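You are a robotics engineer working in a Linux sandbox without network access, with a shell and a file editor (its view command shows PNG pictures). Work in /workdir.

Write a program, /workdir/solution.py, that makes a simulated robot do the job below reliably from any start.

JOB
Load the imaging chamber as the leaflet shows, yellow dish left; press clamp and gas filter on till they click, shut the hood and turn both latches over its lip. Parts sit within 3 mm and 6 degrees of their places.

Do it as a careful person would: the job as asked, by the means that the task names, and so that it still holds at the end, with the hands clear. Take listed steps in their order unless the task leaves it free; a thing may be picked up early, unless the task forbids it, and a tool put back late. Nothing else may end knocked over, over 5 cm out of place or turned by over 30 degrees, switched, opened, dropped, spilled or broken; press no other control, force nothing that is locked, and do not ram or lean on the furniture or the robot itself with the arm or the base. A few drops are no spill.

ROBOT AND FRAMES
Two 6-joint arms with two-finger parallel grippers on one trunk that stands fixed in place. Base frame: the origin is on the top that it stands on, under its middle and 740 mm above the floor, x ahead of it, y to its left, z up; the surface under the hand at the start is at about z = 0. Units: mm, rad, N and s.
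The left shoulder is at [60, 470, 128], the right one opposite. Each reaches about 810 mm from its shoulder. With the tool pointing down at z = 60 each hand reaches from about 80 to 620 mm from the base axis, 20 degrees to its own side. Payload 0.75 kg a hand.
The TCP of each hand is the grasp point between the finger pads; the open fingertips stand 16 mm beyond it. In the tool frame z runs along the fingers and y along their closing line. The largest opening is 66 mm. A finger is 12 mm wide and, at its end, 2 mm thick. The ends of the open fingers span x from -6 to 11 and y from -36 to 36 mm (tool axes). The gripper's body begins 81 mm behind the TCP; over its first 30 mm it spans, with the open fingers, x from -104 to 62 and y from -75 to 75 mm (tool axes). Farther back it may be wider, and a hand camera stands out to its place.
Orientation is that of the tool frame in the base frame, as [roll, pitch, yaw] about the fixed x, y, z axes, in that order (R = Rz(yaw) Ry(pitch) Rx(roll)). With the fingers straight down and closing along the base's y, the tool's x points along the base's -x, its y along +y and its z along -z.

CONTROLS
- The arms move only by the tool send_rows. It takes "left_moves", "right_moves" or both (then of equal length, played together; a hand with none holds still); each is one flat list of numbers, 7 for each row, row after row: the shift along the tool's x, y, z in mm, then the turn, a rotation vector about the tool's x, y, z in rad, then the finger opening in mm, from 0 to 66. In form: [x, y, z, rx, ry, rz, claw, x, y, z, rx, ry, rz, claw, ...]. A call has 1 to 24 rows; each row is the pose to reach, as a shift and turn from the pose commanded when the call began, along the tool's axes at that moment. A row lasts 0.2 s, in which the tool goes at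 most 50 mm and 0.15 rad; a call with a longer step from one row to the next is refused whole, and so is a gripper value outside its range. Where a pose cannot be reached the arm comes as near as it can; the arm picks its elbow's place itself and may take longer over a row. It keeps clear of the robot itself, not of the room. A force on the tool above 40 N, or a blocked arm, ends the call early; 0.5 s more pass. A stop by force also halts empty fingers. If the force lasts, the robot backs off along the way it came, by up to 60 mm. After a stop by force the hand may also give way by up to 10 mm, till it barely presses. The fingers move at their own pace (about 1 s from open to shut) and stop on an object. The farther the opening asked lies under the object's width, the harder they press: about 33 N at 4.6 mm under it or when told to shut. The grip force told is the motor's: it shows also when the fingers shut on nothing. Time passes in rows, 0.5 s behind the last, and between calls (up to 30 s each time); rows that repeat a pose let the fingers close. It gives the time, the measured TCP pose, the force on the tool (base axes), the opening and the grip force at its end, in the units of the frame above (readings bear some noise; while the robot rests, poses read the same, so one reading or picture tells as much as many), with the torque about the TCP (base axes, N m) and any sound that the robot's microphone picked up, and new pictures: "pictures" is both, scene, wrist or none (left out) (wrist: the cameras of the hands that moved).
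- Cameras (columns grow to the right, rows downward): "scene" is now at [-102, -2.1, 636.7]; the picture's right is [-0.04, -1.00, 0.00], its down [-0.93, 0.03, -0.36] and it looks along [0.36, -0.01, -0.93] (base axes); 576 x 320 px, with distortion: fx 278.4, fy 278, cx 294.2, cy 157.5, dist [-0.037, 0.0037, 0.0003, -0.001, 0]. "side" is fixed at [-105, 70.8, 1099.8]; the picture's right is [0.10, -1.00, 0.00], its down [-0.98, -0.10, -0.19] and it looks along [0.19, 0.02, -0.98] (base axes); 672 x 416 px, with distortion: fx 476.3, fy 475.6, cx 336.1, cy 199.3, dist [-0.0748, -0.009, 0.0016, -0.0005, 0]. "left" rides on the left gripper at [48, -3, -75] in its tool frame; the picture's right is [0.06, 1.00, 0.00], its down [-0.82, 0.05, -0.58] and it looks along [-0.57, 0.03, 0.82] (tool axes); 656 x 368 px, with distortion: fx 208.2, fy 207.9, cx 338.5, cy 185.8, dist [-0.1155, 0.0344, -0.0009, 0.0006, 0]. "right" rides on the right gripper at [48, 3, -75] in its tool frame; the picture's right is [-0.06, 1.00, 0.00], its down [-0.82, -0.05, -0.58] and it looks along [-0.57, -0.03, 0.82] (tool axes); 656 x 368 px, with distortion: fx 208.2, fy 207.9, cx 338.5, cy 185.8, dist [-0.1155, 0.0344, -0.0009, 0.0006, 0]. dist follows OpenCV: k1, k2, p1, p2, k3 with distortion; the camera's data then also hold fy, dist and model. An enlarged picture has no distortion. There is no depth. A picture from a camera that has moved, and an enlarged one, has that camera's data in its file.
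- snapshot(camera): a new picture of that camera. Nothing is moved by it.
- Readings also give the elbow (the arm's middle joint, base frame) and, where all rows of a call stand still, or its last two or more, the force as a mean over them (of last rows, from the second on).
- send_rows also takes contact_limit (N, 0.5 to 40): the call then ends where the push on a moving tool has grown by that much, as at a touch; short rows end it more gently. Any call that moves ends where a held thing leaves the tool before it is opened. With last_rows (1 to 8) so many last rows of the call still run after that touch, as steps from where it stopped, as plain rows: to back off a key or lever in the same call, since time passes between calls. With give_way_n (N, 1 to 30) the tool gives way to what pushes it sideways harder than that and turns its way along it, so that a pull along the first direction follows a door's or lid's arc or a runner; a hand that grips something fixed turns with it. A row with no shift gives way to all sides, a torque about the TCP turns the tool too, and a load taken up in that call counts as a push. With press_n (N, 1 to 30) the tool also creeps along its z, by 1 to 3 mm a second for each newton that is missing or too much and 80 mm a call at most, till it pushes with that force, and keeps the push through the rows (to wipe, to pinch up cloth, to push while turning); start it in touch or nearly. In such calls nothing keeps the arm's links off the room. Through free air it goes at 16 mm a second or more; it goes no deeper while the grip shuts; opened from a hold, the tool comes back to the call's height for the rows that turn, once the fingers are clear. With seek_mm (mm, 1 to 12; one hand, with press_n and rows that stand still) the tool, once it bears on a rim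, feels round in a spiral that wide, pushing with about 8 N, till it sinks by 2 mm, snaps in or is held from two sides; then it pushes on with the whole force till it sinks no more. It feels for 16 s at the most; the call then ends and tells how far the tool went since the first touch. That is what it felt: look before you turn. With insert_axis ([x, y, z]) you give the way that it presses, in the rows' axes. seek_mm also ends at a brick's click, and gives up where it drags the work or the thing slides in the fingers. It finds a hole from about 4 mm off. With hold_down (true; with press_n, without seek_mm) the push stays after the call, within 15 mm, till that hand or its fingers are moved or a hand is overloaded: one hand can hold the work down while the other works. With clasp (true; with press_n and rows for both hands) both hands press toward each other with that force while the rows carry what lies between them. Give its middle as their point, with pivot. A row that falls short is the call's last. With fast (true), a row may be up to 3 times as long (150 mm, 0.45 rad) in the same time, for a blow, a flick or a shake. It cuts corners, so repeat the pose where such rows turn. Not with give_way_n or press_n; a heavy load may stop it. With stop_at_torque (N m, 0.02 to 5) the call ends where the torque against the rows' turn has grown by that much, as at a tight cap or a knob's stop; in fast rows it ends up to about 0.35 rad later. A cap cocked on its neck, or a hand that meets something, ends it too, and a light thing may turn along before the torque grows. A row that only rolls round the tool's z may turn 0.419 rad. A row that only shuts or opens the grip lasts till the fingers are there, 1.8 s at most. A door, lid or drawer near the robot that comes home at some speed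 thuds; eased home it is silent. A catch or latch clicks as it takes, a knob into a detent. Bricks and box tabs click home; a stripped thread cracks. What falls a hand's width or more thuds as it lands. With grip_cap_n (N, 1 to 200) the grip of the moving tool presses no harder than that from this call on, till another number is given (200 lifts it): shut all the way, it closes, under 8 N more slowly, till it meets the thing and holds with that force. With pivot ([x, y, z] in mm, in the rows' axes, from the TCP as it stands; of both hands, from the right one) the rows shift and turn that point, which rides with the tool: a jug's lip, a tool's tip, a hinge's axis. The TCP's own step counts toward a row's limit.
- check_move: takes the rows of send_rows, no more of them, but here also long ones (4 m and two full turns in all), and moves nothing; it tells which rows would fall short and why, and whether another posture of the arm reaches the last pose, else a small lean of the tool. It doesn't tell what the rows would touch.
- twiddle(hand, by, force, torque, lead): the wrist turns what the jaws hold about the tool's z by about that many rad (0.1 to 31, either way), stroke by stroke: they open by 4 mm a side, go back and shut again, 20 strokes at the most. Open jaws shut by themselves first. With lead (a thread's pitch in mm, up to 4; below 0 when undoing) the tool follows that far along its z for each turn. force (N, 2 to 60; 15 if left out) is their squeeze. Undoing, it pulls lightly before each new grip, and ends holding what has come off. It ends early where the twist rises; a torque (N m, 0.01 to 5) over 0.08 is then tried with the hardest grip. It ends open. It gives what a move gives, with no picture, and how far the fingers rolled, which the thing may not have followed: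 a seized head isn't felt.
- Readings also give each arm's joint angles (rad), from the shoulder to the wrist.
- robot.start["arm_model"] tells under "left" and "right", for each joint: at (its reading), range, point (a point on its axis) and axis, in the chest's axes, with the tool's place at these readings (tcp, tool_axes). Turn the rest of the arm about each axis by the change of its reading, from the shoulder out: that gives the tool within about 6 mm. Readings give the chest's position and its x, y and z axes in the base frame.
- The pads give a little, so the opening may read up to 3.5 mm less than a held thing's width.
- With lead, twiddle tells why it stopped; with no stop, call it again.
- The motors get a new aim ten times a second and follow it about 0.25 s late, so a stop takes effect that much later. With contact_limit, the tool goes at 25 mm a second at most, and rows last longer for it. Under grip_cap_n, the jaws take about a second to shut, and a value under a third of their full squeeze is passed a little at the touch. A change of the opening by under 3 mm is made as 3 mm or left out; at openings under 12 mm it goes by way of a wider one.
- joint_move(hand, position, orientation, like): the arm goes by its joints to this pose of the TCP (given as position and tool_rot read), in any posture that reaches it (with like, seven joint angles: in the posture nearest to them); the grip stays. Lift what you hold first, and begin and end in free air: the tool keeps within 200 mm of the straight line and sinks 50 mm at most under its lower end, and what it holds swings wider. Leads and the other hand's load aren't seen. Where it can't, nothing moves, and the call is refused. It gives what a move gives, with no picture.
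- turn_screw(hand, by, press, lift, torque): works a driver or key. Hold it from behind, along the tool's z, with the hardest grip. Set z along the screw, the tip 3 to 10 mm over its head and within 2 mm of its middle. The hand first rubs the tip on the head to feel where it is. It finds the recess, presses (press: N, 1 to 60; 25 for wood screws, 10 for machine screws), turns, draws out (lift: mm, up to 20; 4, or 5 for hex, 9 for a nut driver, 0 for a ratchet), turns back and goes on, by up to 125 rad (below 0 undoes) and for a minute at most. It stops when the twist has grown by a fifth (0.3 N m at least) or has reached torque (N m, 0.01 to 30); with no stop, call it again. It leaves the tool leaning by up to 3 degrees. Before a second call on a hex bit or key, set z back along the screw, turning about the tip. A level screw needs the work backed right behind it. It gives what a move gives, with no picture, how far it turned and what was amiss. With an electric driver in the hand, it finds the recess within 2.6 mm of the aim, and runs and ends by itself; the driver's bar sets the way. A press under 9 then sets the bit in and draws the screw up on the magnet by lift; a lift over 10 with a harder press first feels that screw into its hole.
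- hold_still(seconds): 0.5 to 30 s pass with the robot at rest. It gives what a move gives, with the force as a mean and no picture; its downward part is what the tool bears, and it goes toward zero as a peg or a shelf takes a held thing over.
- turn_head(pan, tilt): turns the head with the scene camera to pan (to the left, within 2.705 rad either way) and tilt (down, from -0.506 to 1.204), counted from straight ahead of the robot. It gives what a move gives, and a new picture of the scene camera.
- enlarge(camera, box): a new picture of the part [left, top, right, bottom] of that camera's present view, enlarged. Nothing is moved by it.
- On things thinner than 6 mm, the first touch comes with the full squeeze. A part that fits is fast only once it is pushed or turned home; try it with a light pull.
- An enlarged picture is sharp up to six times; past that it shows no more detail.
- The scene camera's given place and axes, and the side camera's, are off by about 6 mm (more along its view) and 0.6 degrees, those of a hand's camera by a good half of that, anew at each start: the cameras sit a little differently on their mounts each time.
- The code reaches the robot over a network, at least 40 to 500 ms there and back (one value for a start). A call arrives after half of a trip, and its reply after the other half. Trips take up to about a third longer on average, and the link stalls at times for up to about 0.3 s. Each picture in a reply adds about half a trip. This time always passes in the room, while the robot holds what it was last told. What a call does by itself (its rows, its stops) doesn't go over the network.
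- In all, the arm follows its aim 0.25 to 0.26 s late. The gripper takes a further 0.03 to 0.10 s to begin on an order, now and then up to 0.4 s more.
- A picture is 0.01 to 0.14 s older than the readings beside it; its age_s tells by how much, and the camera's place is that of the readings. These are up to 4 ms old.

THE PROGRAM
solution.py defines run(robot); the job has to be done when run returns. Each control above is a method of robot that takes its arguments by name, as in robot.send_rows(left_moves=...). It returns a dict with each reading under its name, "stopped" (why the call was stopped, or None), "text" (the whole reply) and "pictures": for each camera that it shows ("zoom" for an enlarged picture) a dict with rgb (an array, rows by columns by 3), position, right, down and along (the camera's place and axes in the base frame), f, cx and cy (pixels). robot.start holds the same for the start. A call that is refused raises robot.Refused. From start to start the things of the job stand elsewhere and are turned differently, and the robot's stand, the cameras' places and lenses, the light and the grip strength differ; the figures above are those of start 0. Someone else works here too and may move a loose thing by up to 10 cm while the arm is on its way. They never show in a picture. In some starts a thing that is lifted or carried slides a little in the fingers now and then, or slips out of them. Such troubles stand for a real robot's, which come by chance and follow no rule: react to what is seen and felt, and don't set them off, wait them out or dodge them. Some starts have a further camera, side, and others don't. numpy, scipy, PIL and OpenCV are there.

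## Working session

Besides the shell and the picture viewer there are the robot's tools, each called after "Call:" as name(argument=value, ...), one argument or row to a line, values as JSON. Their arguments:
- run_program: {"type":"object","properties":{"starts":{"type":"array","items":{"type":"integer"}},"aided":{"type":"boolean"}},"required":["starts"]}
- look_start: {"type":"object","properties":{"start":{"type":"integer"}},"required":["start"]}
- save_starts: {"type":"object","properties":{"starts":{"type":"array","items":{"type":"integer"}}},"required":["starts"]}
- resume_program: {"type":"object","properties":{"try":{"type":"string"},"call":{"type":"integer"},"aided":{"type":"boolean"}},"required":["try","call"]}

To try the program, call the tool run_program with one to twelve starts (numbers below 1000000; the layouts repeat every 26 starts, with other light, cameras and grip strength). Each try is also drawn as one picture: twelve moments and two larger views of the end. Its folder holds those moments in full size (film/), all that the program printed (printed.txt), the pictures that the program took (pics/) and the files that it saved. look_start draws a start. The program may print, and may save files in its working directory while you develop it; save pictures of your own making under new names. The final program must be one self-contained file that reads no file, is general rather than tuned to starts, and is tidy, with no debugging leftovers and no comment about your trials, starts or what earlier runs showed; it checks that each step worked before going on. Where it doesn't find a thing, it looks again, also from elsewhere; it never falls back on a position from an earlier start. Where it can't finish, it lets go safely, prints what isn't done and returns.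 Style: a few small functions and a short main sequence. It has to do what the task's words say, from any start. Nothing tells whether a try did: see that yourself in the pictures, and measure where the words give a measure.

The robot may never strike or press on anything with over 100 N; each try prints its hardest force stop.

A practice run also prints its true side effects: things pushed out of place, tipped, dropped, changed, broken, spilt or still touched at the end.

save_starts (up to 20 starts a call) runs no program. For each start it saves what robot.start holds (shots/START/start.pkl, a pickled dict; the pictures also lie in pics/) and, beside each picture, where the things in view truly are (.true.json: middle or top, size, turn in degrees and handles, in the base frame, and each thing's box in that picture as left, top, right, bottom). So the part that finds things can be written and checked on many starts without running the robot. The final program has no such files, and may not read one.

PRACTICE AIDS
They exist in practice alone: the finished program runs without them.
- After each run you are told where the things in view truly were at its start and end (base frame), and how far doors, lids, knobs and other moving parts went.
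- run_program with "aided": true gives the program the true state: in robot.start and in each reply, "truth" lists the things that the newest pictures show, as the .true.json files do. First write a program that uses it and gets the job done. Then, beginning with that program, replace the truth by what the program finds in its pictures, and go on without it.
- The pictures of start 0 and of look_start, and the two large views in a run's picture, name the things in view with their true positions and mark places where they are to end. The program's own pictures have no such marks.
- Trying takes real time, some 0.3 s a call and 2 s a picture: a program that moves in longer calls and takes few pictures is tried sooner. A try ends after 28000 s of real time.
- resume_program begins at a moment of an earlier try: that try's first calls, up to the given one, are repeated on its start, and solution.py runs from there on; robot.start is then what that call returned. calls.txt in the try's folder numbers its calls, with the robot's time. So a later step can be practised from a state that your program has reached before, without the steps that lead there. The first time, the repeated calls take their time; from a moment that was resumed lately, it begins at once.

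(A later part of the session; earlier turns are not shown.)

View /workdir/pics/m.png

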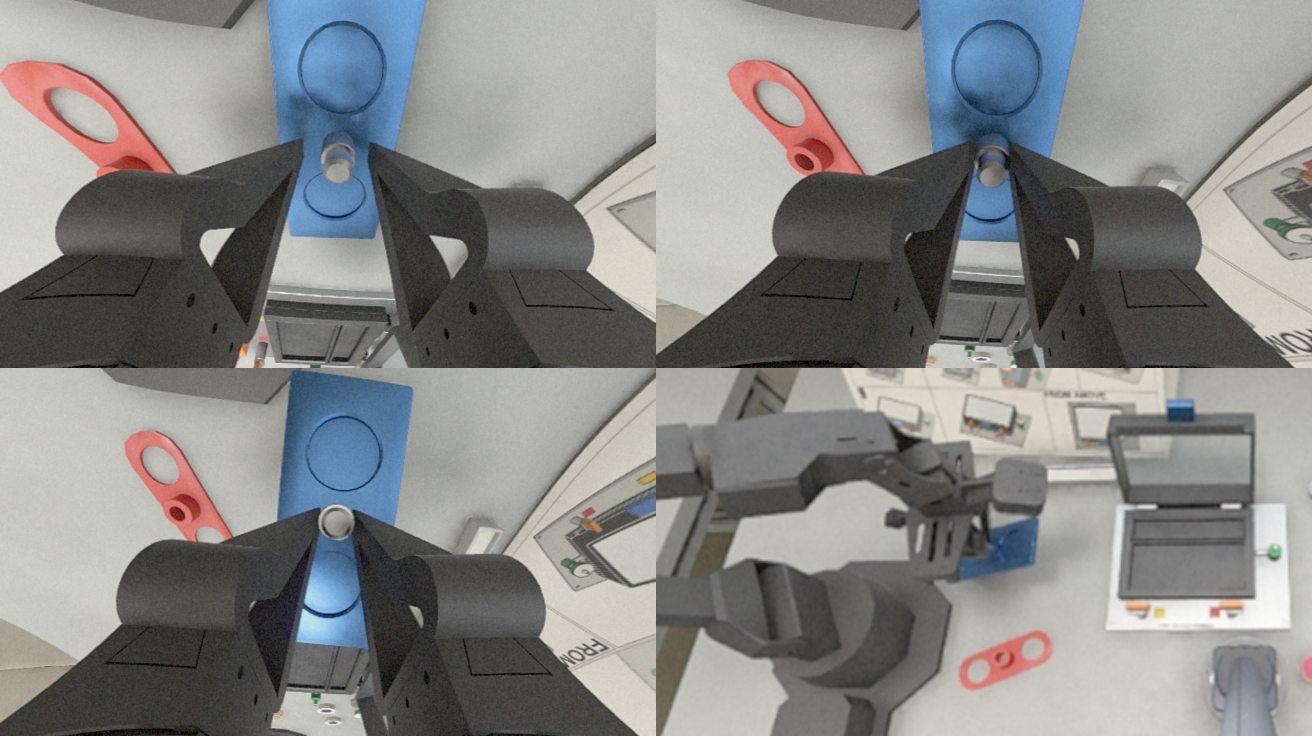

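```bash
cd /workdir/dev; wc -l s[1-8]_*.py; cat s1_poses.py s2_solids.py
```

```text
   93 s1_poses.py
  137 s2_solids.py
  158 s3_vision.py
  203 s4_cell.py
  243 s5_hand.py
  302 s6_steps.py
 1136 total
"""Loads the live-cell imaging chamber as its leaflet shows, shuts the hood and latches it.

Things are modelled as convex solids whose outlines are fitted to the pictures: the head camera
finds them, and the hand cameras measure hand, part and seat. Units are mm, rad and N. Poses are
4 x 4 matrices in a level frame that is the base frame as nearly as the head camera can tell.
"""
from contextlib import suppress
from copy import copy
from dataclasses import dataclass
from functools import cache, partial
from itertools import product

import cv2
import numpy as np
from scipy.spatial import ConvexHull
from scipy.spatial.transform import Rotation

PI = np.pi


class Trouble(Exception):
    """A step did not work."""


# ------------------------------------------------------------------ poses

def frame(at=(0, 0, 0), turn=(0, 0, 0)):
    """The pose with this place and this rotation vector."""
    pose = np.eye(4)
    pose[:3, :3] = cv2.Rodrigues(np.array(turn, float))[0]
    pose[:3, 3] = at
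    return pose


def shift(x=0.0, y=0.0, z=0.0):
    return frame(at=(x, y, z))


def spin(x=0.0, y=0.0, z=0.0):
    return frame(turn=(x, y, z))


def inv(matrix):
    return np.linalg.inv(matrix)


def apply(pose, points):
    return np.asarray(points, float) @ pose[:3, :3].T + pose[:3, 3]


def nudge(pose, twist):
    """The pose shifted by twist[:3] and turned about its own origin by twist[3:], in outer axes."""
    moved = frame(turn=twist[3:]) @ pose
    moved[:3, 3] = pose[:3, 3] + twist[:3]
    return moved


def twist_to(pose, goal):
    """The twist that nudges pose to goal."""
    turn = Rotation.from_matrix(goal[:3, :3] @ pose[:3, :3].T).as_rotvec()
    return np.r_[goal[:3, 3] - pose[:3, 3], turn]


def between(start, goal, step):
    """Evenly spaced poses after start up to goal, at most step mm and step / 250 rad apart."""
    twist = twist_to(start, goal)
    count = int(max(np.linalg.norm(twist[:3]), 250 * np.linalg.norm(twist[3:])) / step) + 1
    return [nudge(start, twist * n / count) for n in range(1, count + 1)]


def yaw_of(pose):
    return np.arctan2(pose[1, 0], pose[0, 0])


def level(pose, z):
    """The upright pose at height z with the same x, y and yaw."""
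    return shift(*pose[:2, 3], z) @ spin(z=yaw_of(pose))


def squared(pose):
    """The pose made upright, unless it clearly leans."""
    return pose if pose[2, 2] < np.cos(0.06) else level(pose, pose[2, 3])


def wrap(angle, period):
    return (angle + period / 2) % period - period / 2


def doubt(across, up, tilt, yaw):
    """The covariance of a twist with these standard deviations."""
    return np.diag(np.square([across, across, up, tilt, tilt, yaw]))


# ------------------------------------------------------------------ solids

class Solid:
    """A convex body. Its tone is a weighting of R, G and B that is higher on it than beside it.

    A solid without a tone only stands in the way; a flat one is only a mark on another.
    """

    def __init__(self, corners, tone=None, flat=False, spacing=3.0):
        self.corners, self.tone, self.flat = np.array(corners, float), tone, flat
        hull, edges = ConvexHull(self.corners), []
        for i, k in product(range(len(hull.simplices)), range(3)):
            one, other = hull.equations[i, :3], hull.equations[hull.neighbors[i, k], :3]
            a, b = self.corners[np.delete(hull.simplices[i], k)]
            length = np.linalg.norm(b - a)
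            if i < hull.neighbors[i, k] and one @ other < 0.9999 and length > 0.5:
                count = max(1, round(length / spacing))
                edges += [(a + (b - a) * (n + 0.5) / count, (b - a) / length, one, other) for n in range(count)]
        self.faces, self.edges = np.unique(hull.equations.round(6), axis=0), np.array(edges)
        self.points = np.r_[self.corners, self.edges[::max(1, round(6 / spacing)), 0]]

    def moved(self, pose):
        twin = copy(self)
        twin.corners, twin.points = apply(pose, self.corners), apply(pose, self.points)
        twin.faces, twin.edges = self.faces @ inv(pose), self.edges @ pose[:3, :3].T
        twin.edges[:, 0] += pose[:3, 3]
        return twin

    def outline(self, eye):
        """Rows of: a point on the outline as seen from eye, the edge's way there, the way outward."""
        point, along, one, other = self.edges.transpose(1, 0, 2)
        rim = (((eye - point) * one).sum(1) > 0) != (((eye - point) * other).sum(1) > 0)
        return np.c_[point, along, one + other][rim]

    def covers(self, eye, points, margin=0.0):
        """Which of the points lie behind this body."""
        height = self.faces[:, :3] @ eye + self.faces[:, 3] - margin
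        rate = (points - eye) @ self.faces[:, :3].T
        cross = -height / np.where(np.abs(rate) < 1e-9, 1e-9, rate)
        enter = np.where(rate < 0, cross, 0).max(1)
        leave = np.where(rate >= 0, cross, 1).min(1).clip(max=1)
        return (leave - enter) * np.linalg.norm(points - eye, axis=1) > 0.3

    def distance(self, points):
        """How far the nearest of the points is, at least, outside this body."""
        return (self.faces[:, :3] @ points.T + self.faces[:, 3:]).max(0).min()


def prism(plan, z, tone=None, spacing=3.0):
    """A solid with this plan between two heights, or a flat mark at one height."""
    flat = np.isscalar(z)
    return Solid([(*point, c) for point in plan for c in ((z, z + 0.05) if flat else z)], tone, flat, spacing)


def box(x, y, z, tone=None, spacing=3.0):
    return prism(list(product(x, y)), z, tone, spacing)


def disc(radius, z, tone=None, at=(0, 0)):
    angles = np.linspace(0, 2 * PI, 16 if tone is None else 32, endpoint=False)
    return prism(at + 1.003 * radius * np.c_[np.cos(angles), np.sin(angles)], z, tone, 3.0 if tone else 10.0)


def moved(solids, pose):
    return [solid.moved(pose) for solid in solids]


def both(size):
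    return -size, size


def against(tone):
    return tuple(-weight for weight in tone)


# ------------------------------------------------------------------ shapes of the job's things

BRIGHT, DARK, ANY = (.33, .33, .33), (-.33, -.33, -.33), (0, 0, 0)
RED, GREEN, BLUE = (.7, -.7, 0), (-.7, .7, 0), (-.7, 0, .7)
YELLOW, ORANGE, CREAM = (.2, .5, -.7), (.7, 0, -.7), (.9, .1, -.5)

CHAMBER = [box((-97, 74.8), (-126.8, 98.9), 8, ANY, 6), box((-96, 74), (-126, 98), (0, 7.5), spacing=10),
           box(both(59.8), both(84.85), (8, 23.9), DARK), box((57, 75), both(70), (7, 28), spacing=10),
           box((-83, -69.2), (27.1, 40.9), 8, YELLOW), box((-83, -69.2), (-40.9, -27.1), 8, RED),
           disc(8.5, (8, 25.9), GREEN, (0, -110)), disc(3.5, (26, 35.5), at=(0, -110))]
LATCH = [box(both(3.05), both(13.4), (33.4, 48), ORANGE, 1.5), disc(8, (8.5, 33))]
HOOD = [box((-122.7, -3.2), both(84.8), (0.8, 33.7), DARK, 6), box((-130, -123), both(71), (0, 4)),
        box((-144.7, -123), both(15.1), (18.9, 30.6), BLUE)]
HINGE, HOOD_OPEN, HANDLE = shift(63, 0, 24), np.radians(105), (-137.5, 0, 24.7)
LEAFLET = [Solid([(x + thick, y, z) for x, z in ((-96, 1), (50, 260)) for y in both(210) for thick in (0, .1)],
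                 CREAM, flat=True, spacing=12),
           Solid([(x, y, z) for x, z in ((-94, 0), (52, 259), (96, 0)) for y in both(209)], spacing=15)]

TROUGH = [box(both(70), both(11.75), 19, ANY), box(both(67.2), both(9), 19, DARK),
          box(both(66), both(8), 15, BRIGHT), box(both(69.9), both(11.7), (0, 14.9), spacing=6),
          *(box(x, y, (14.9, 18.9), spacing=10) for side in both(1) for x, y in (
              (both(69.9), (9.1 * side, 11.7 * side)), ((67.3 * side, 69.9 * side), both(11.7))))]
CARRIER = [box(both(70), both(29.9), 7, BLUE), box(both(69.9), both(29.8), (0, 6.9), spacing=6),
           disc(19.2, 7, DARK, (34, 0)), disc(19.2, 7, DARK, (-34, 0)),
           disc(8.05, 22.1, against(BLUE)), disc(7.9, (7, 22)), disc(5.95, 32.8, against(BLUE)), disc(5.8, (22, 32.7))]
DISH = [disc(17.7, 14, ORANGE), disc(15.5, 14, against(ORANGE)), disc(18, (2, 8.7), ORANGE), disc(15, (8.7, 13.9))]
COVER = [disc(20.5, (0, 9.5), ANY), disc(20.5, 9.5, BRIGHT), disc(13.2, 9.5, DARK)]
CLAMP_PLAN = [(a * x, b * y) for x, y in ((57.2, 0), (56.2, 8), (51.2, 17), (42.1, 22))
              for a, b in product(both(1), both(1))]
CLAMP = [prism(CLAMP_PLAN, 2.7, RED), prism(CLAMP_PLAN, (0, 2.6), spacing=6),
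         disc(13.7, 2.7, against(RED), (34, 0)), disc(13.7, 2.7, against(RED), (-34, 0)),
         disc(11.1, (2.7, 16.9)), disc(11.2, 17, ANY), disc(6.25, 17, DARK)]
FILTER = [disc(15.15, 15.5, GREEN), disc(15, 23, BRIGHT), disc(15.1, (15.6, 22.9)),
          disc(5.5, (0, 15.5)), disc(3, (23, 32))]
PEG = [disc(21.7, (0, 8))]
CLUTTER = [box(both(900), both(900), (0, 27), spacing=900)]  # where a loose thing may have been put unseen


# ------------------------------------------------------------------ shapes of the robot

MAST = [disc(51, (0, 45)), disc(42, (45, 100)),
        Solid([(x + a, b, z) for x, z in ((-3, 100), (-125, 450)) for a, b, _ in disc(19, 0).corners], spacing=15)]
BASES = [disc(radius, z, at=(60, y)) for y in both(470) for radius, z in ((108, (0, 12)), (70, (12, 700)))]
TIPS = shift(2.6, 0, 16)                                  # the middle of the fingertips, in the tool frame
DOWN = spin(y=PI)
FINGER = np.array([(-2.3, -.1, 15.9), (7.55, -.1, 16.05), (7.5, 1.45, 16.2), (-2.3, 1.45, 15.9),
                   (-19.06, 4.57, -30), (14.7, 17.7, -20), (15.5, 0, -20), (-17, 17.7, -30)])
FINGER_BULK = np.array([(x, y, z) for x, z, thick in ((-2.5, 16, 2), (7.7, 16, 2), (-21, -35, 25), (26, -35, 25),
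                                                      (-21, -81, 28), (30, -81, 28)) for y in (0, thick)])
GRIPPER = [box(both(27), both(75), (-111, -81), spacing=10), box((30, 68), both(22), (-111, -68), spacing=10),
           box((-104, -27), both(20), (-150, -96), spacing=15), box(both(35), both(40), (-230, -111), spacing=20)]


def fingers(shape, opening, tone=None, spacing=1.5):
    return [Solid((shape + (0, opening / 2, 0)) * (1, side, 1), tone, spacing=spacing) for side in both(1)]


@cache
def hand_solids(opening):
    return fingers(FINGER_BULK, opening, spacing=6) + GRIPPER
```

```bash
cd /workdir/dev; cat s3_vision.py
```

```text
# ------------------------------------------------------------------ pictures

class View:
    """A picture and the pose of its camera."""

    def __init__(self, picture):
        self.rgb = np.asarray(picture["rgb"], np.float32)
        self.focal = np.array([picture["f"], picture.get("fy", picture["f"])])
        self.centre = np.array([picture["cx"], picture["cy"]]) - 0.5
        self.dist = picture.get("dist", np.zeros(5))
        self.pose = shift(*picture["position"])
        self.pose[:3, :3] = Rotation.from_matrix(np.c_[picture["right"], picture["down"], picture["along"]]).as_matrix()
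        self.blockers = []                                # solids that may stand in the way

    def project(self, points):
        local = apply(inv(self.pose), np.atleast_2d(points))
        x, y = (local[:, :2] / local[:, 2:].clip(min=1e-3)).T
        k1, k2, p1, p2, k3 = self.dist
        r2 = (x * x + y * y).clip(max=1.4 * np.square(self.centre / self.focal).sum())
        gain = 1 + r2 * (k1 + r2 * (k2 + r2 * k3))
        bent = np.c_[x * gain + 2 * p1 * x * y + p2 * (r2 + 2 * x * x),
                     y * gain + 2 * p2 * x * y + p1 * (r2 + 2 * y * y)]
        return (bent * self.focal + self.centre).clip(-1e4, 1e4)

    def inside(self, pixels):
        return ((pixels > 3) & (pixels < np.array(self.rgb.shape[1::-1]) - 4)).all(-1)

    def colours(self, pixels):
        return cv2.remap(self.rgb, np.float32(pixels), None, cv2.INTER_LINEAR, borderMode=cv2.BORDER_REPLICATE)

    def shows(self, points):
        shown = self.inside(self.project(points))
        for solid in self.blockers:
            if not solid.flat:
                shown[shown] = ~solid.covers(self.pose[:3, 3], points[shown], 1.0)
        return shown


def rims(solids, eye):
    """The outline rows of the solids that they do not hide from eye themselves, each with its tone."""
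    rows = [np.c_[rim, np.tile((*solid.tone, n), (len(rim), 1))]
            for n, solid in enumerate(solids) if solid.tone for rim in [solid.outline(eye)]]
    rows = np.vstack(rows)
    for n, solid in enumerate(solids):
        if not solid.flat:
            rows = rows[(rows[:, 12] == n) | ~solid.covers(eye, rows[:, :3])]
    return rows[:, :12]


def outline(view, solids, pose):
    """The visible outline: its pixels, outward normals, outward motion per twist, and tones."""
    rows = rims(solids, apply(inv(pose), view.pose[:3, 3]))
    rows = rows[view.shows(apply(pose, rows[:, :3]))]
    points, along, out = apply(pose, rows[:, :3]), rows[:, 3:6] @ pose[:3, :3].T, rows[:, 6:9] @ pose[:3, :3].T
    pixels = view.project(points)
    slope = np.stack([view.project(points + 0.01 * axis) - pixels for axis in np.eye(3)], -1) * 100
    tangent = np.einsum("nij,nj->ni", slope, along)
    normal = tangent[:, ::-1] * (1, -1) / np.linalg.norm(tangent, axis=1, keepdims=True).clip(min=1e-9)
    pull = np.einsum("ni,nij->nj", normal, slope)
    side = np.sign((pull * out).sum(1, keepdims=True))
    return pixels, normal * side, np.c_[pull, np.cross(points - pose[:3, 3], pull)] * side, rows[:, 9:]


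def contrast(view, pixels, normal, tones, step, reach):
    """The drop in tone across the outline, at -reach..reach steps along each normal."""
    across = (np.arange(-reach - 1, reach + 2) * np.reshape(step, (-1, 1)))[..., None] * normal[:, None]
    aside = (normal[:, ::-1] * (1, -1))[:, None]
    strip = sum(view.colours(pixels[:, None] + across + k * aside) for k in (-1, 0, 1)) / 3
    drop = strip[:, :-2] - strip[:, 2:]
    return np.where(tones.any(1, keepdims=True), np.einsum("nkc,nc->nk", drop, tones), np.abs(drop).mean(-1))


def nearest_edges(view, pixels, normal, tones, slack):
    """How far out the picture's edge lies from each outline pixel, and how much that counts."""
    drop, offsets = contrast(view, pixels, normal, tones, 0.75, 7), 0.75 * np.arange(-6, 7)
    peaks = drop[:, 1:-1].clip(min=0) * (drop[:, 1:-1] >= drop[:, :-2]) * (drop[:, 1:-1] > drop[:, 2:])
    best = (np.sqrt(peaks) * np.exp(-(offsets / slack) ** 2 / 6)).argmax(1)
    before, at, after = (drop[np.arange(len(drop)), best + k] for k in range(3))
    gap = offsets[best] + 0.75 * (0.5 * (after - before) / (2 * at - before - after).clip(min=1e-3)).clip(-1, 1)
    return gap, np.tanh((at - 3).clip(min=0) / 8) / (1 + (gap / slack) ** 2) ** 2


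def fit_once(view, solids, guess, covariance, rng):
    """Tries random twists on ever finer scales, then polishes on the nearest edges."""
    prior, pose, width = inv(covariance), guess, None
    while width is None or width > 1.3:
        pixels, normal, motion, tones = outline(view, solids, pose)
        if len(pixels) < 12:
            return guess, 0.0, 0 * prior
        gram = motion.T @ motion / len(motion)
        width = np.sqrt(np.trace(gram @ covariance)) if width is None else 0.6 * width
        spread = 1.5 * inv(prior + gram / width ** 2)
        trials = np.r_[np.zeros((1, 6)), rng.standard_normal((1500, 6)) @ np.linalg.cholesky(spread).T]
        step = (np.sqrt(((motion @ spread) * motion).sum(1, keepdims=True)) / 4).clip(min=0.7)
        strength = np.tanh(contrast(view, pixels, normal, tones, step, 14).clip(min=0) / 25)
        cells = np.rint(motion @ trials.T / step).clip(-14, 14).astype(int) + 14
        away = trials + twist_to(guess, pose)
        score = np.take_along_axis(strength, cells, 1).mean(0) - 0.004 * ((away @ prior) * away).sum(1)
        pose = nudge(pose, trials[np.argsort(-score)[:4]].mean(0))
    for slack in (2.0, 1.4, 1.0, 0.8, 0.8):
        pixels, normal, motion, tones = outline(view, solids, pose)
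        if len(pixels) < 12:
            return guess, 0.0, 0 * prior
        gap, weight = nearest_edges(view, pixels, normal, tones, slack)
        information = motion.T @ (motion * weight[:, None])
        pull = motion.T @ (weight * gap) - prior @ twist_to(guess, pose)
        pose = nudge(pose, np.linalg.solve(prior + information, pull))
    found = normal[weight > 0.15]
    return pose, np.linalg.eigvals(inv(normal.T @ normal + np.eye(2) / 2) @ found.T @ found).real.min(), information


def fit(view, solids, guess, covariance, tries=3):
    """The pose near guess at which the solids best match the view, the share of their outline that
    is found there (in its worst direction), and the information that the view gives about that pose."""
    return max((fit_once(view, solids, guess, covariance, np.random.default_rng(n)) for n in range(tries)),
               key=lambda result: result[1])


def search(view, solids, period, area, z=0.0, count=4):
    """The count upright poses at height z, in area (x from, to, y from, to), that match best."""
    cell = max(1.0, max(np.hypot(*solid.corners[:, :2].T).max() for solid in solids) / 70)
    stride, pad, yaws = (2, 73, np.arange(-period / 2, period / 2, PI / 90)) if period else (1, 25, [0.0])
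    xs, ys = (np.arange(low - pad * cell, high + pad * cell, cell) for low, high in (area[:2], area[2:]))
    grid = np.stack(np.meshgrid(xs, ys, indexing="ij"), -1)
    eye = view.pose[:3, 3] - (xs.mean(), ys.mean(), z)

    @cache
    def rectified(height):
        points = np.dstack([grid, np.full(grid.shape[:2], z + height)])
        rays = points[::5, ::5] - view.pose[:3, 3]
        on_table = view.pose[:3, 3] + rays * (1 - view.pose[2, 3]) / rays[..., 2:]
        shown = view.shows(on_table.reshape(-1, 3)).reshape(rays.shape[:2]).repeat(5, 0).repeat(5, 1)
        colours = view.colours(view.project(points.reshape(-1, 3)).reshape(grid.shape))
        return np.where(shown[:len(xs), :len(ys), None], colours, np.nan)

    @cache
    def toned(height, tone):
        return rectified(height) @ np.float32(tone)

    def probe(row, yaw, outward):
        i, j = pad + np.rint(spin(z=yaw)[:2, :2] @ (row[:2] / cell + outward * row[6:8])).astype(int)
        picture = toned(3 * cell * round(row[2] / 3 / cell), tuple(row[9:]) if row[9:].any() else BRIGHT)
        return picture[i:i + len(xs) - 2 * pad:stride, j:j + len(ys) - 2 * pad:stride]

    def match(yaw):
        rows = rims(solids, apply(spin(z=-yaw), eye))
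        return np.nansum([(probe(row, yaw, -1.3) - probe(row, yaw, 1.3)).clip(-20, 20)
                          for row in rows[::1 + len(rows) // 70]], 0)

    scores = np.array([match(yaw) for yaw in yaws])
    best, places, poses = scores.max(0), grid[pad:-pad:stride, pad:-pad:stride], []
    for _ in range(count):
        i, j = np.unravel_index(best.argmax(), best.shape)
        poses.append(shift(*places[i, j], z) @ spin(z=yaws[scores[:, i, j].argmax()]))
        best[np.linalg.norm(places - places[i, j], axis=-1) < 25 * cell] = -np.inf
    return poses
```

```bash
cd /workdir/dev; cat s4_cell.py s5_hand.py
```

```text
# ------------------------------------------------------------------ the things on the table

TABLE = (-110, 560, -450, 450)                            # where things are looked for: x from, to, y from, to
TABLE_TOP = [box(TABLE[:2], both(400), 0, spacing=900)]
ASKEW = doubt(5, 6, .1, .06)                              # for a part that lies on other things
LOOKOUTS = ((390, 70), (280, 260), (100, 240))            # from where the hands look for what is hidden


@dataclass(eq=False)
class Thing:
    name: str
    solids: list
    period: float = 2 * PI                                # the turn after which it looks the same; 0 if round
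    rest: float = 0.0                                     # the height at which it waits
    yellow: bool = None                                   # tells the dishes apart
    pose: np.ndarray = None
    fixed: bool = False                                   # it belongs to the chamber, or sits in it

    def body(self):
        return moved(self.solids, self.pose)

    def guesses(self, view):
        return search(view, self.solids, self.period, TABLE, self.rest, 5)


@dataclass(eq=False)
class Part(Thing):
    base: Thing = None                                    # what it is set on
    seat: np.ndarray = None                               # its pose on that base
    entry: float = 0.0                                    # how far over the seat it first meets the base
    width: float = 0.0                                    # its width where it is gripped
    tips: float = 0.0                                     # the height of the fingertips over its bottom
    leeway: float = 1.5                                   # how much too high it may seem when it is home
    clicks: bool = False
    tried: tuple = ()                                     # the tool's poses at earlier grips

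    def place(self):
        return self.base.pose @ self.seat

    def guesses(self, view):
        """A part that has been handled may also lie at its place, or have fallen onto the chamber."""
        yield from super().guesses(view)
        if self.tried:
            yield self.place()
            bare, around = copy(view), self.place()[:2, 3].repeat(2) + (-130, 130, -190, 190)
            bare.blockers = []
            yield from search(bare, self.solids, self.period, around, 20)


def leaflet_parts(chamber):
    """The parts in the leaflet's order."""
    insert = partial(Part, period=PI, base=chamber, entry=8, leeway=2.8)
    trough = insert("trough", TROUGH, seat=shift(33, 0, 16) @ spin(z=PI / 2), width=24, tips=12)
    carrier = insert("carrier", CARRIER, seat=shift(-19, 0, 16) @ spin(z=PI / 2), width=16, tips=11)
    dishes = [Part(f"{colour} dish", DISH, 0, yellow=colour == "yellow", base=carrier, seat=shift(x, 0, 3),
                   entry=4, width=35, tips=6.5) for colour, x in (("yellow", 34), ("red", -34))]
    covers = [Part(f"cover of the {dish.name}", COVER, 0, base=dish, seat=shift(z=7), entry=7, width=41, tips=3)
              for dish in dishes]
    clamp = Part("clamp", CLAMP, PI, base=carrier, seat=shift(z=20.7), entry=13, width=22.5, tips=5, clicks=True)
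    gas_filter = Part("gas filter", FILTER, 0, rest=8, base=chamber, seat=shift(0, -110, 26), entry=10,
                      width=30.5, tips=10, clicks=True)
    return [trough, carrier, *dishes, *covers, clamp, gas_filter]


def has_its_colour(view, thing, pose):
    """False if the thing is one of the dishes, and the rim at this pose is that of the other."""
    rim = apply(pose, disc(16.6, 14).corners)
    red, green, blue = np.median(view.colours(view.project(rim)[None])[0], axis=0)
    return thing.yellow in (None, green - blue > 0.27 * (red - blue))


def is_gone(view, thing):
    in_sight = view.shows(apply(thing.pose, thing.solids[0].corners)).mean() > 0.5
    return in_sight and fit(view, thing.solids, thing.pose, doubt(1.5, .5, .003, .01), tries=1)[1] < 0.35


class Cell:
    """What is known of the things, and the cameras that look for them."""

    def __init__(self, robot):
        self.robot, self.cameras, self.mounts = robot, [], {}
        self.chamber = Thing("chamber", CHAMBER, fixed=True)
        self.hood = Thing("hood", HOOD, fixed=True)
        self.latches = [Thing(f"{side} latch", LATCH, PI, fixed=True) for side in ("left", "right")]
        self.leaflet, self.peg = Thing("leaflet", LEAFLET), Thing("peg", PEG)
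        self.parts = leaflet_parts(self.chamber)
        self.hands = [Hand(self, side) for side in ("left", "right")]

    def known(self, but=None):
        things = [self.chamber, self.hood, *self.latches, self.leaflet, self.peg, *self.parts]
        return [thing for thing in things if thing.pose is not None and thing is not but]

    def bodies(self, but=None):
        """All that a hand may run into. The errors of the shoulders' places tell where the robot itself stands."""
        stand = shift(*np.mean([hand.error[6:] for hand in self.hands], axis=0))
        return moved(MAST + BASES, stand) + [solid for thing in self.known(but) for solid in thing.body()]

    def blockers(self, but=None):
        return self.bodies(but) + [solid for hand in self.hands for solid in moved(hand_solids(40), hand.pose())]

    def landmarks(self, but=None):
        """The chamber with all that sits in it, in its own frame."""
        return [solid for thing in self.known(but) if thing.fixed
                for solid in moved(thing.solids, inv(self.chamber.pose) @ thing.pose)]

    def hood_at(self, angle):
        return self.chamber.pose @ HINGE @ spin(y=angle)

    def set_chamber(self, pose):
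        self.chamber.pose = pose
        self.hood.pose = self.hood_at(HOOD_OPEN)
        for latch, y in zip(self.latches, (55, -55)):
            latch.pose = pose @ shift(-78, y)

    def picture(self, camera, whole=None, around=None):
        """A view from the head or side camera: all of it, or enlarged around some points."""
        if whole is None:
            view = View(self.robot.snapshot(camera=camera)["pictures"][camera])
        else:
            pixels = whole.project(around)
            middle, half = (pixels.max(0) + pixels.min(0)) / 2, (np.ptp(pixels, axis=0) / 2 + 6).clip(min=40)
            limits = np.clip([middle - half, middle + half], 0, whole.rgb.shape[1::-1])
            view = View(self.robot.enlarge(camera=camera, box=limits.ravel().tolist())["pictures"]["zoom"])
        view.pose = view.pose @ self.mounts.get(camera, np.eye(4))
        return view

    def close_up(self, camera, whole, solids, pose):
        corners = apply(pose, np.vstack([solid.corners for solid in solids]))
        return self.picture(camera, whole, corners)

    def find_chamber(self, camera):
        """Finds the chamber with the head or side camera, and by it that camera's errors."""
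        whole = self.picture(camera)
        for guess in [self.chamber.pose] if self.mounts else search(whole, CHAMBER, 2 * PI, (60, 460, -250, 250)):
            self.set_chamber(guess)
            view = self.close_up(camera, whole, self.landmarks(), guess)
            pose, quality, _ = fit(view, self.landmarks(), guess, doubt(12, 12, .015, .025), tries=6)
            if quality > 0.55:
                self.set_chamber(guess if self.mounts else level(pose, 0))
                self.mounts[camera] = inv(view.pose) @ self.chamber.pose @ inv(pose) @ view.pose
                return True
        return False

    def set_up(self):
        """Ties all cameras to the chamber."""
        self.mounts = {}
        for pan, tilt in ((0, 1.2), (0.25, 1.1), (-0.25, 1.1), (0, 1.0)):
            self.robot.turn_head(pan=pan, tilt=tilt)
            if self.find_chamber("scene"):
                break
        else:
            raise Trouble("the chamber is not found")
        self.cameras = ["scene"] + ["side"] * ("side" in self.robot.start["pictures"] and self.find_chamber("side"))
        for hand in self.hands:
            hand.find_fingers()
            hand.look()

    def park(self):
        for hand in self.hands:
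            hand.park()

    def outlooks(self, thing):
        """Ever more views of the table, each with a way to look closer at the thing in some pose."""
        for camera in self.cameras:
            whole = self.picture(camera)
            wide = whole if thing is self.leaflet else self.close_up(camera, whole, TABLE_TOP, np.eye(4))
            wide.blockers = self.blockers()
            yield wide, partial(self.close_up, camera, whole, thing.solids)
        for (x, y), hand in product(LOOKOUTS, self.hands):
            self.park()
            hand.jaws(66)
            with suppress(Trouble):
                hand.travel(shift(x, y * hand.sign, 130) @ spin(z=hand.yaw) @ DOWN, margin=25)
            view = hand.look()
            yield view, lambda pose: view

    def find(self, thing):
        """Looks for a loose thing all over the table."""
        thing.pose = None
        self.peg.pose = None if thing.rest else self.peg.pose
        for wide, closer in self.outlooks(thing):
            for guess in thing.guesses(wide):
                view, flat = closer(guess), guess[2, 3] == thing.rest
                view.blockers = wide.blockers
                pose, quality, _ = fit(view, thing.solids, guess, doubt(4, 1.5, .004, .04) if flat else ASKEW)
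                seen = len(outline(view, thing.solids, pose)[0])
                if quality > 0.55 and seen > 30 and has_its_colour(view, thing, pose):
                    thing.pose = level(pose, thing.rest) if flat else squared(pose)
                    return self.park()
        raise Trouble(f"the {thing.name} is not found")

    def survey(self):
        """Finds each loose thing, unless the head camera shows it where it was, or cannot see that place."""
        whole = self.picture("scene")
        wide = self.close_up("scene", whole, TABLE_TOP, np.eye(4))
        for thing in [self.leaflet, *sorted(self.parts, key=lambda part: part.solids is COVER)]:   # the plainest last
            view = whole if thing is self.leaflet else wide
            view.blockers = self.blockers(thing)
            if thing.pose is None or not thing.fixed and is_gone(view, thing):
                self.find(thing)
            if thing.rest and not thing.fixed:
                self.peg.pose = level(thing.pose, 0)

# ------------------------------------------------------------------ arms

UPPER_ARM, ELBOW_BEND, FOREARM, WRIST = 305.9, 0.197, 300.0, 200.0
FRICTION = np.array([1.2, 11, 7, 1, 3, 1.5]) / 1000         # how far each joint trails its command
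PARK = (250, 470, 260)
DETOURS = sorted(product((0, -70, 70, -130, 130), (0, 130, -130, 220, -220)), key=np.linalg.norm)


class Arm:
    """The kinematics of one arm."""

    def __init__(self, side):
        self.side, self.sign = side, 1 if side == "left" else -1
        self.shoulder = np.array([60, 470 * self.sign, 128])
        self.yaw = -self.sign * PI / 2                    # with this yaw its camera looks toward the chamber
        self.home = shift(PARK[0], PARK[1] * self.sign, PARK[2]) @ spin(z=self.yaw) @ DOWN

    def forward(self, q):
        upper, fore = q[1] + ELBOW_BEND, q[1] + q[2]
        return (shift(*self.shoulder) @ spin(z=q[0]) @ spin(y=upper) @ shift(z=UPPER_ARM) @ spin(y=fore - upper)
                @ shift(z=FOREARM) @ spin(z=q[3]) @ spin(y=q[4]) @ spin(z=q[5]) @ shift(z=WRIST))

    def wrist(self, pose):
        return apply(pose, (0, 0, -WRIST)) - self.shoulder

    def inverse(self, pose):
        x, y, z = self.wrist(pose)
        span, pan, pitch = np.linalg.norm((x, y, z)), np.arctan2(y, x), np.arctan2(np.hypot(x, y), z)
        upper, fore = (pitch + side * np.arccos(np.clip((a * a + span * span - b * b) / (2 * a * span), -1, 1))
                       for side, a, b in ((-1, UPPER_ARM, FOREARM), (1, FOREARM, UPPER_ARM)))
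        rest = inv(spin(z=pan) @ spin(y=fore)) @ pose
        return np.array([pan, upper - ELBOW_BEND, fore - upper + ELBOW_BEND, np.arctan2(rest[1, 2], rest[0, 2]),
                         np.arccos(rest[2, 2]), np.arctan2(rest[2, 1], -rest[2, 0])])

    def slack(self, pose):
        """About how many mm the pose is inside of what the arm reaches well."""
        q = self.inverse(pose)
        return min(598 - np.linalg.norm(self.wrist(pose)), 100 * min(q[4] - 0.4, 2.1 - q[4], 2.9 - abs(q[5])))


class Hand(Arm):
    """An arm that learns its own errors from pictures and moves to true poses."""

    def __init__(self, cell, side):
        super().__init__(side)
        self.cell, self.robot, self.reply = cell, cell.robot, cell.robot.start
        self.error = np.zeros(9)                          # of the six joint readings and of the shoulder's place
        self.doubt = np.diag(np.square([.03] * 6 + [8] * 3))
        self.lead, self.sag = np.zeros(6), np.zeros(6)    # what the joints' commands get added
        self.aim, self.opening = self.read_pose(), 66
        self.mount = self.told_mount = inv(self.aim) @ View(self.reply["pictures"][side]).pose
        self.looked_from = self.inverse(self.aim)
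        self.clicked = False
        self.load, self.hold = None, None                 # the part in the fingers and its pose in the tool frame
        self.taken = None                                 # the tool's pose, the hold and the errors at the pick

    def reading(self, name):
        return self.reply[f"{self.side}_{name}"]

    def read_pose(self):
        pose = shift(*self.reading("position"))
        pose[:3, :3] = Rotation.from_euler("xyz", self.reading("tool_rot")).as_matrix()
        return pose

    def pose(self, change=0.0):
        error = self.error + change
        return shift(*error[6:]) @ self.forward(self.inverse(self.read_pose()) + error[:6])

    def joints_for(self, pose):
        """What the joints read when the tool truly has this pose."""
        return self.inverse(shift(*-self.error[6:]) @ pose) - self.error[:6]

    def rows(self, aims, opening):
        steps = [twist_to(np.eye(4), inv(self.aim) @ aim) for aim in aims]
        return {f"{self.side}_moves": [float(number) for step in steps for number in (*step, opening)]}

    def reaches(self, poses, opening, spare):
        """Whether the robot's own guard lets the hand come to these poses, with some mm to spare."""
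        to_body = min(-poses[0][:2, 3], self.shoulder[:2] - poses[0][:2, 3], key=np.linalg.norm)
        inward = shift(*spare * to_body / np.linalg.norm(to_body), -spare / 2)
        aims = [self.forward(self.joints_for(inward @ pose) + self.sag) for pose in (shift(z=60) @ poses[0], *poses)]
        return "short" not in self.robot.check_move(**self.rows(aims, opening))["text"]

    def send(self, aims, **options):
        for first in range(0, len(aims), 24):
            self.reply = self.robot.send_rows(**self.rows(aims[first:first + 24], self.opening), **options)
            self.aim = aims[first:first + 24][-1]
            self.clicked |= any(sound in self.reply.get("heard", "") for sound in ("click", "snap"))
            if self.reply["stopped"] or "out of reach" in self.reply["text"]:
                self.aim, self.lead, self.sag = self.read_pose(), np.zeros(6), np.zeros(6)
                raise Trouble(f"the {self.side} hand was stopped: {self.reply['stopped'] or 'out of reach'}")

    def follow(self, poses, **options):
        """Moves through true poses, leading each joint by its friction."""
        aims, last = [self.aim], self.inverse(self.read_pose())
        for pose in poses:
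            joints = self.joints_for(pose)
            moves = np.abs(joints - last) > 0.0005 + FRICTION / 5
            self.lead = np.where(moves, FRICTION * np.sign(joints - last), self.lead)
            last = np.where(moves, joints, last)
            aims += between(aims[-1], self.forward(joints + self.lead + self.sag), 35)
        self.send(aims[1:] + aims[-1:], **options)

    def go(self, *goals, step=20.0):
        starts = (self.pose(), *goals)
        self.follow([pose for start, goal in zip(starts, goals) for pose in between(start, goal, step)])

    def settle(self, goal, within=0.7):
        """Comes down on goal in free air, again and again, learning how the joints sag."""
        for _ in range(5):
            run_up = shift(z=5) @ goal
            self.follow(between(self.pose(), run_up, 6) + between(run_up, goal, 1.3))
            if self.reading("wrist_force")[2] > 15:
                raise Trouble(f"something is in the way of the {self.side} hand")
            miss = twist_to(self.pose(), goal)
            self.sag = (self.sag + 0.5 * (self.joints_for(goal) - self.inverse(self.read_pose()))).clip(-.03, .03)
            if np.linalg.norm(miss[:2]) < within and np.linalg.norm(miss[2:] * (.5, 40, 40, 70)) < 2 * within:
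                return

    def push(self, height, force):
        """Goes straight down, step by step, to this height, this force or a click."""
        for _ in range(30):
            if self.pose()[2, 3] < height or self.reading("wrist_force")[2] > force or self.clicked:
                break
            self.send([shift(z=-1.5) @ self.aim])

    def jaws(self, opening, force=200):
        self.opening = float(opening)
        self.send([self.aim], grip_cap_n=force)
        return self.reading("opening")

    # -------------------------------------------------------------- looking

    def aim_view(self, view, but=None):
        """Gives the view its camera's true pose and all that stands in its way."""
        view.pose = self.pose() @ self.mount
        view.blockers = moved(fingers(FINGER_BULK, self.reading("opening"), spacing=20), self.pose())
        if self.load:
            self.load.pose = self.pose() @ self.hold
        view.blockers += MAST + [solid for thing in self.cell.known(but) if not thing.fixed for solid in thing.body()]

    def snapshot(self):
        self.send([self.aim], pictures="wrist")
        return View(self.reply["pictures"][self.side])

    def find_fingers(self):
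        """Measures how the camera sits on the gripper."""
        for opening in (40, 25, 55):
            shapes = fingers(FINGER, self.jaws(opening), DARK)
            view = self.snapshot()
            view.pose = self.told_mount
            pose, quality, _ = fit(view, shapes, np.eye(4), doubt(3, 3, .006, .006), tries=6)
            if quality > 0.3:
                self.mount = inv(pose) @ self.told_mount
                return
        raise Trouble(f"the {self.side} camera does not show its fingers")

    def look(self, at=None):
        """Takes a picture, learns the arm's errors from where it shows the chamber, and returns it."""
        view, chamber, joints = self.snapshot(), self.cell.chamber.pose, self.inverse(self.read_pose())
        drift = 0.001 + 0.006 * min(1, np.linalg.norm(joints - self.looked_from))
        self.doubt, self.looked_from = self.doubt + np.diag(np.square([drift] * 6 + [100 * drift] * 3)), joints
        self.aim_view(view)
        tool = self.pose()
        slope = np.array([twist_to(tool, self.pose(1e-4 * change)) * 1e4 for change in np.eye(9)]).T
        seeming = slope + np.r_[np.cross(slope[3:].T, (chamber - tool)[:3, 3]).T, np.zeros((3, 9))]
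        marks = self.cell.landmarks(at)
        found, quality, information = fit(view, marks, chamber, seeming @ self.doubt @ seeming.T)
        if quality > 0.4:
            gain = self.doubt @ slope.T @ inv(slope @ self.doubt @ slope.T)
            for _ in range(3):
                self.error = self.error + gain @ twist_to(self.pose(), chamber @ inv(found) @ tool)
            self.doubt = inv(inv(self.doubt) + seeming.T @ information @ seeming / 4)
        self.aim_view(view, at)
        view.blockers += moved(marks, chamber)
        return view

    def measure(self, thing, covariance):
        """Looks at a thing near where it is thought to be, and returns its pose."""
        view = self.look(thing)
        pose, quality, _ = fit(view, thing.solids, thing.pose, covariance)
        if quality < 0.6:
            other, better, _ = fit(view, thing.solids, thing.pose, 9 * covariance, tries=8)
            if better > quality + 0.15:
                pose, quality = other, better
        if quality < 0.35 or not has_its_colour(view, thing, pose):
            thing.pose = thing.pose if thing.fixed else None
            raise Trouble(f"the {thing.name} is not where it was")
        return pose

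    # -------------------------------------------------------------- finding a way

    def gaps(self, pose, others, opening):
        """How far the hand at this pose, with its load, stays from each of the other solids."""
        own = hand_solids(round(opening)) + (moved(self.load.solids, self.hold) if self.load else [])
        own = [solid for solid in own if not solid.flat]
        points = apply(pose, np.vstack([solid.points for solid in own]))
        gaps = np.array([other.distance(points) for other in others if not other.flat])
        for n, other in enumerate(other for other in others if not other.flat):
            if gaps[n] < 40:
                local = apply(inv(pose), other.points)
                gaps[n] = min(gaps[n], *(solid.distance(local) for solid in own))
        return gaps

    def travel(self, goal, margin=15):
        """Goes to goal, or as little over it as leaves room, on a low and short way."""
        start, others, ways = self.pose(), self.cell.bodies(self.load) + CLUTTER, []
        overhead = [self.gaps(shift(z=300) @ pose, others, self.opening) for pose in (start, goal)]
        margins = (np.min(overhead, axis=0) - 3).clip(max=margin)   # less beside what no lift gets away from

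        def lift(pose):
            return next((z for z in range(0, 260, 15) if self.slack(shift(z=z) @ pose) > 0
                         and (self.gaps(shift(z=z) @ pose, others, self.opening) > margins).all()), np.inf)

        for aside in DETOURS:
            middle = shift(*aside) @ nudge(start, twist_to(start, goal) / 2)
            line = [start, *between(start, middle, 20), *between(middle, goal, 20)]
            lifts = np.array([0, *map(lift, line[1:])], float)
            ways.append((len(line) + lifts[1:-1].max() / 5, line, lifts))
            if lifts[1:-1].max() <= 75:
                break
        cost, line, lifts = min(ways, key=lambda way: way[0])
        if not np.isfinite(cost + lifts[-1]):
            raise Trouble(f"the {self.side} hand finds no way")
        lifts[:-1] = np.max([lifts[:-1], lifts[1:], np.r_[0, lifts[:-2]]], axis=0)
        self.go(*(shift(z=z) @ pose for z, pose in zip(lifts, line)), step=30)

    def parked(self):
        return np.linalg.norm(twist_to(self.read_pose(), self.home)) < 20

    def park(self):
        """Goes to the parking place, and stands there with a command that is known exactly."""
        start = self.pose()
        if self.parked():
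            return
        if self.cell.cameras:
            self.travel(self.home)
        else:                                             # nothing is known yet: back, and high over all
            self.go(shift(PARK[0] - start[0, 3], 0, max(0, PARK[2] - start[2, 3])) @ start, self.home, step=30)
        angles = Rotation.from_matrix(self.home[:3, :3]).as_euler("xyz").tolist()
        self.reply = self.robot.joint_move(hand=self.side, position=self.home[:3, 3].tolist(), orientation=angles)
        self.aim = self.home
```

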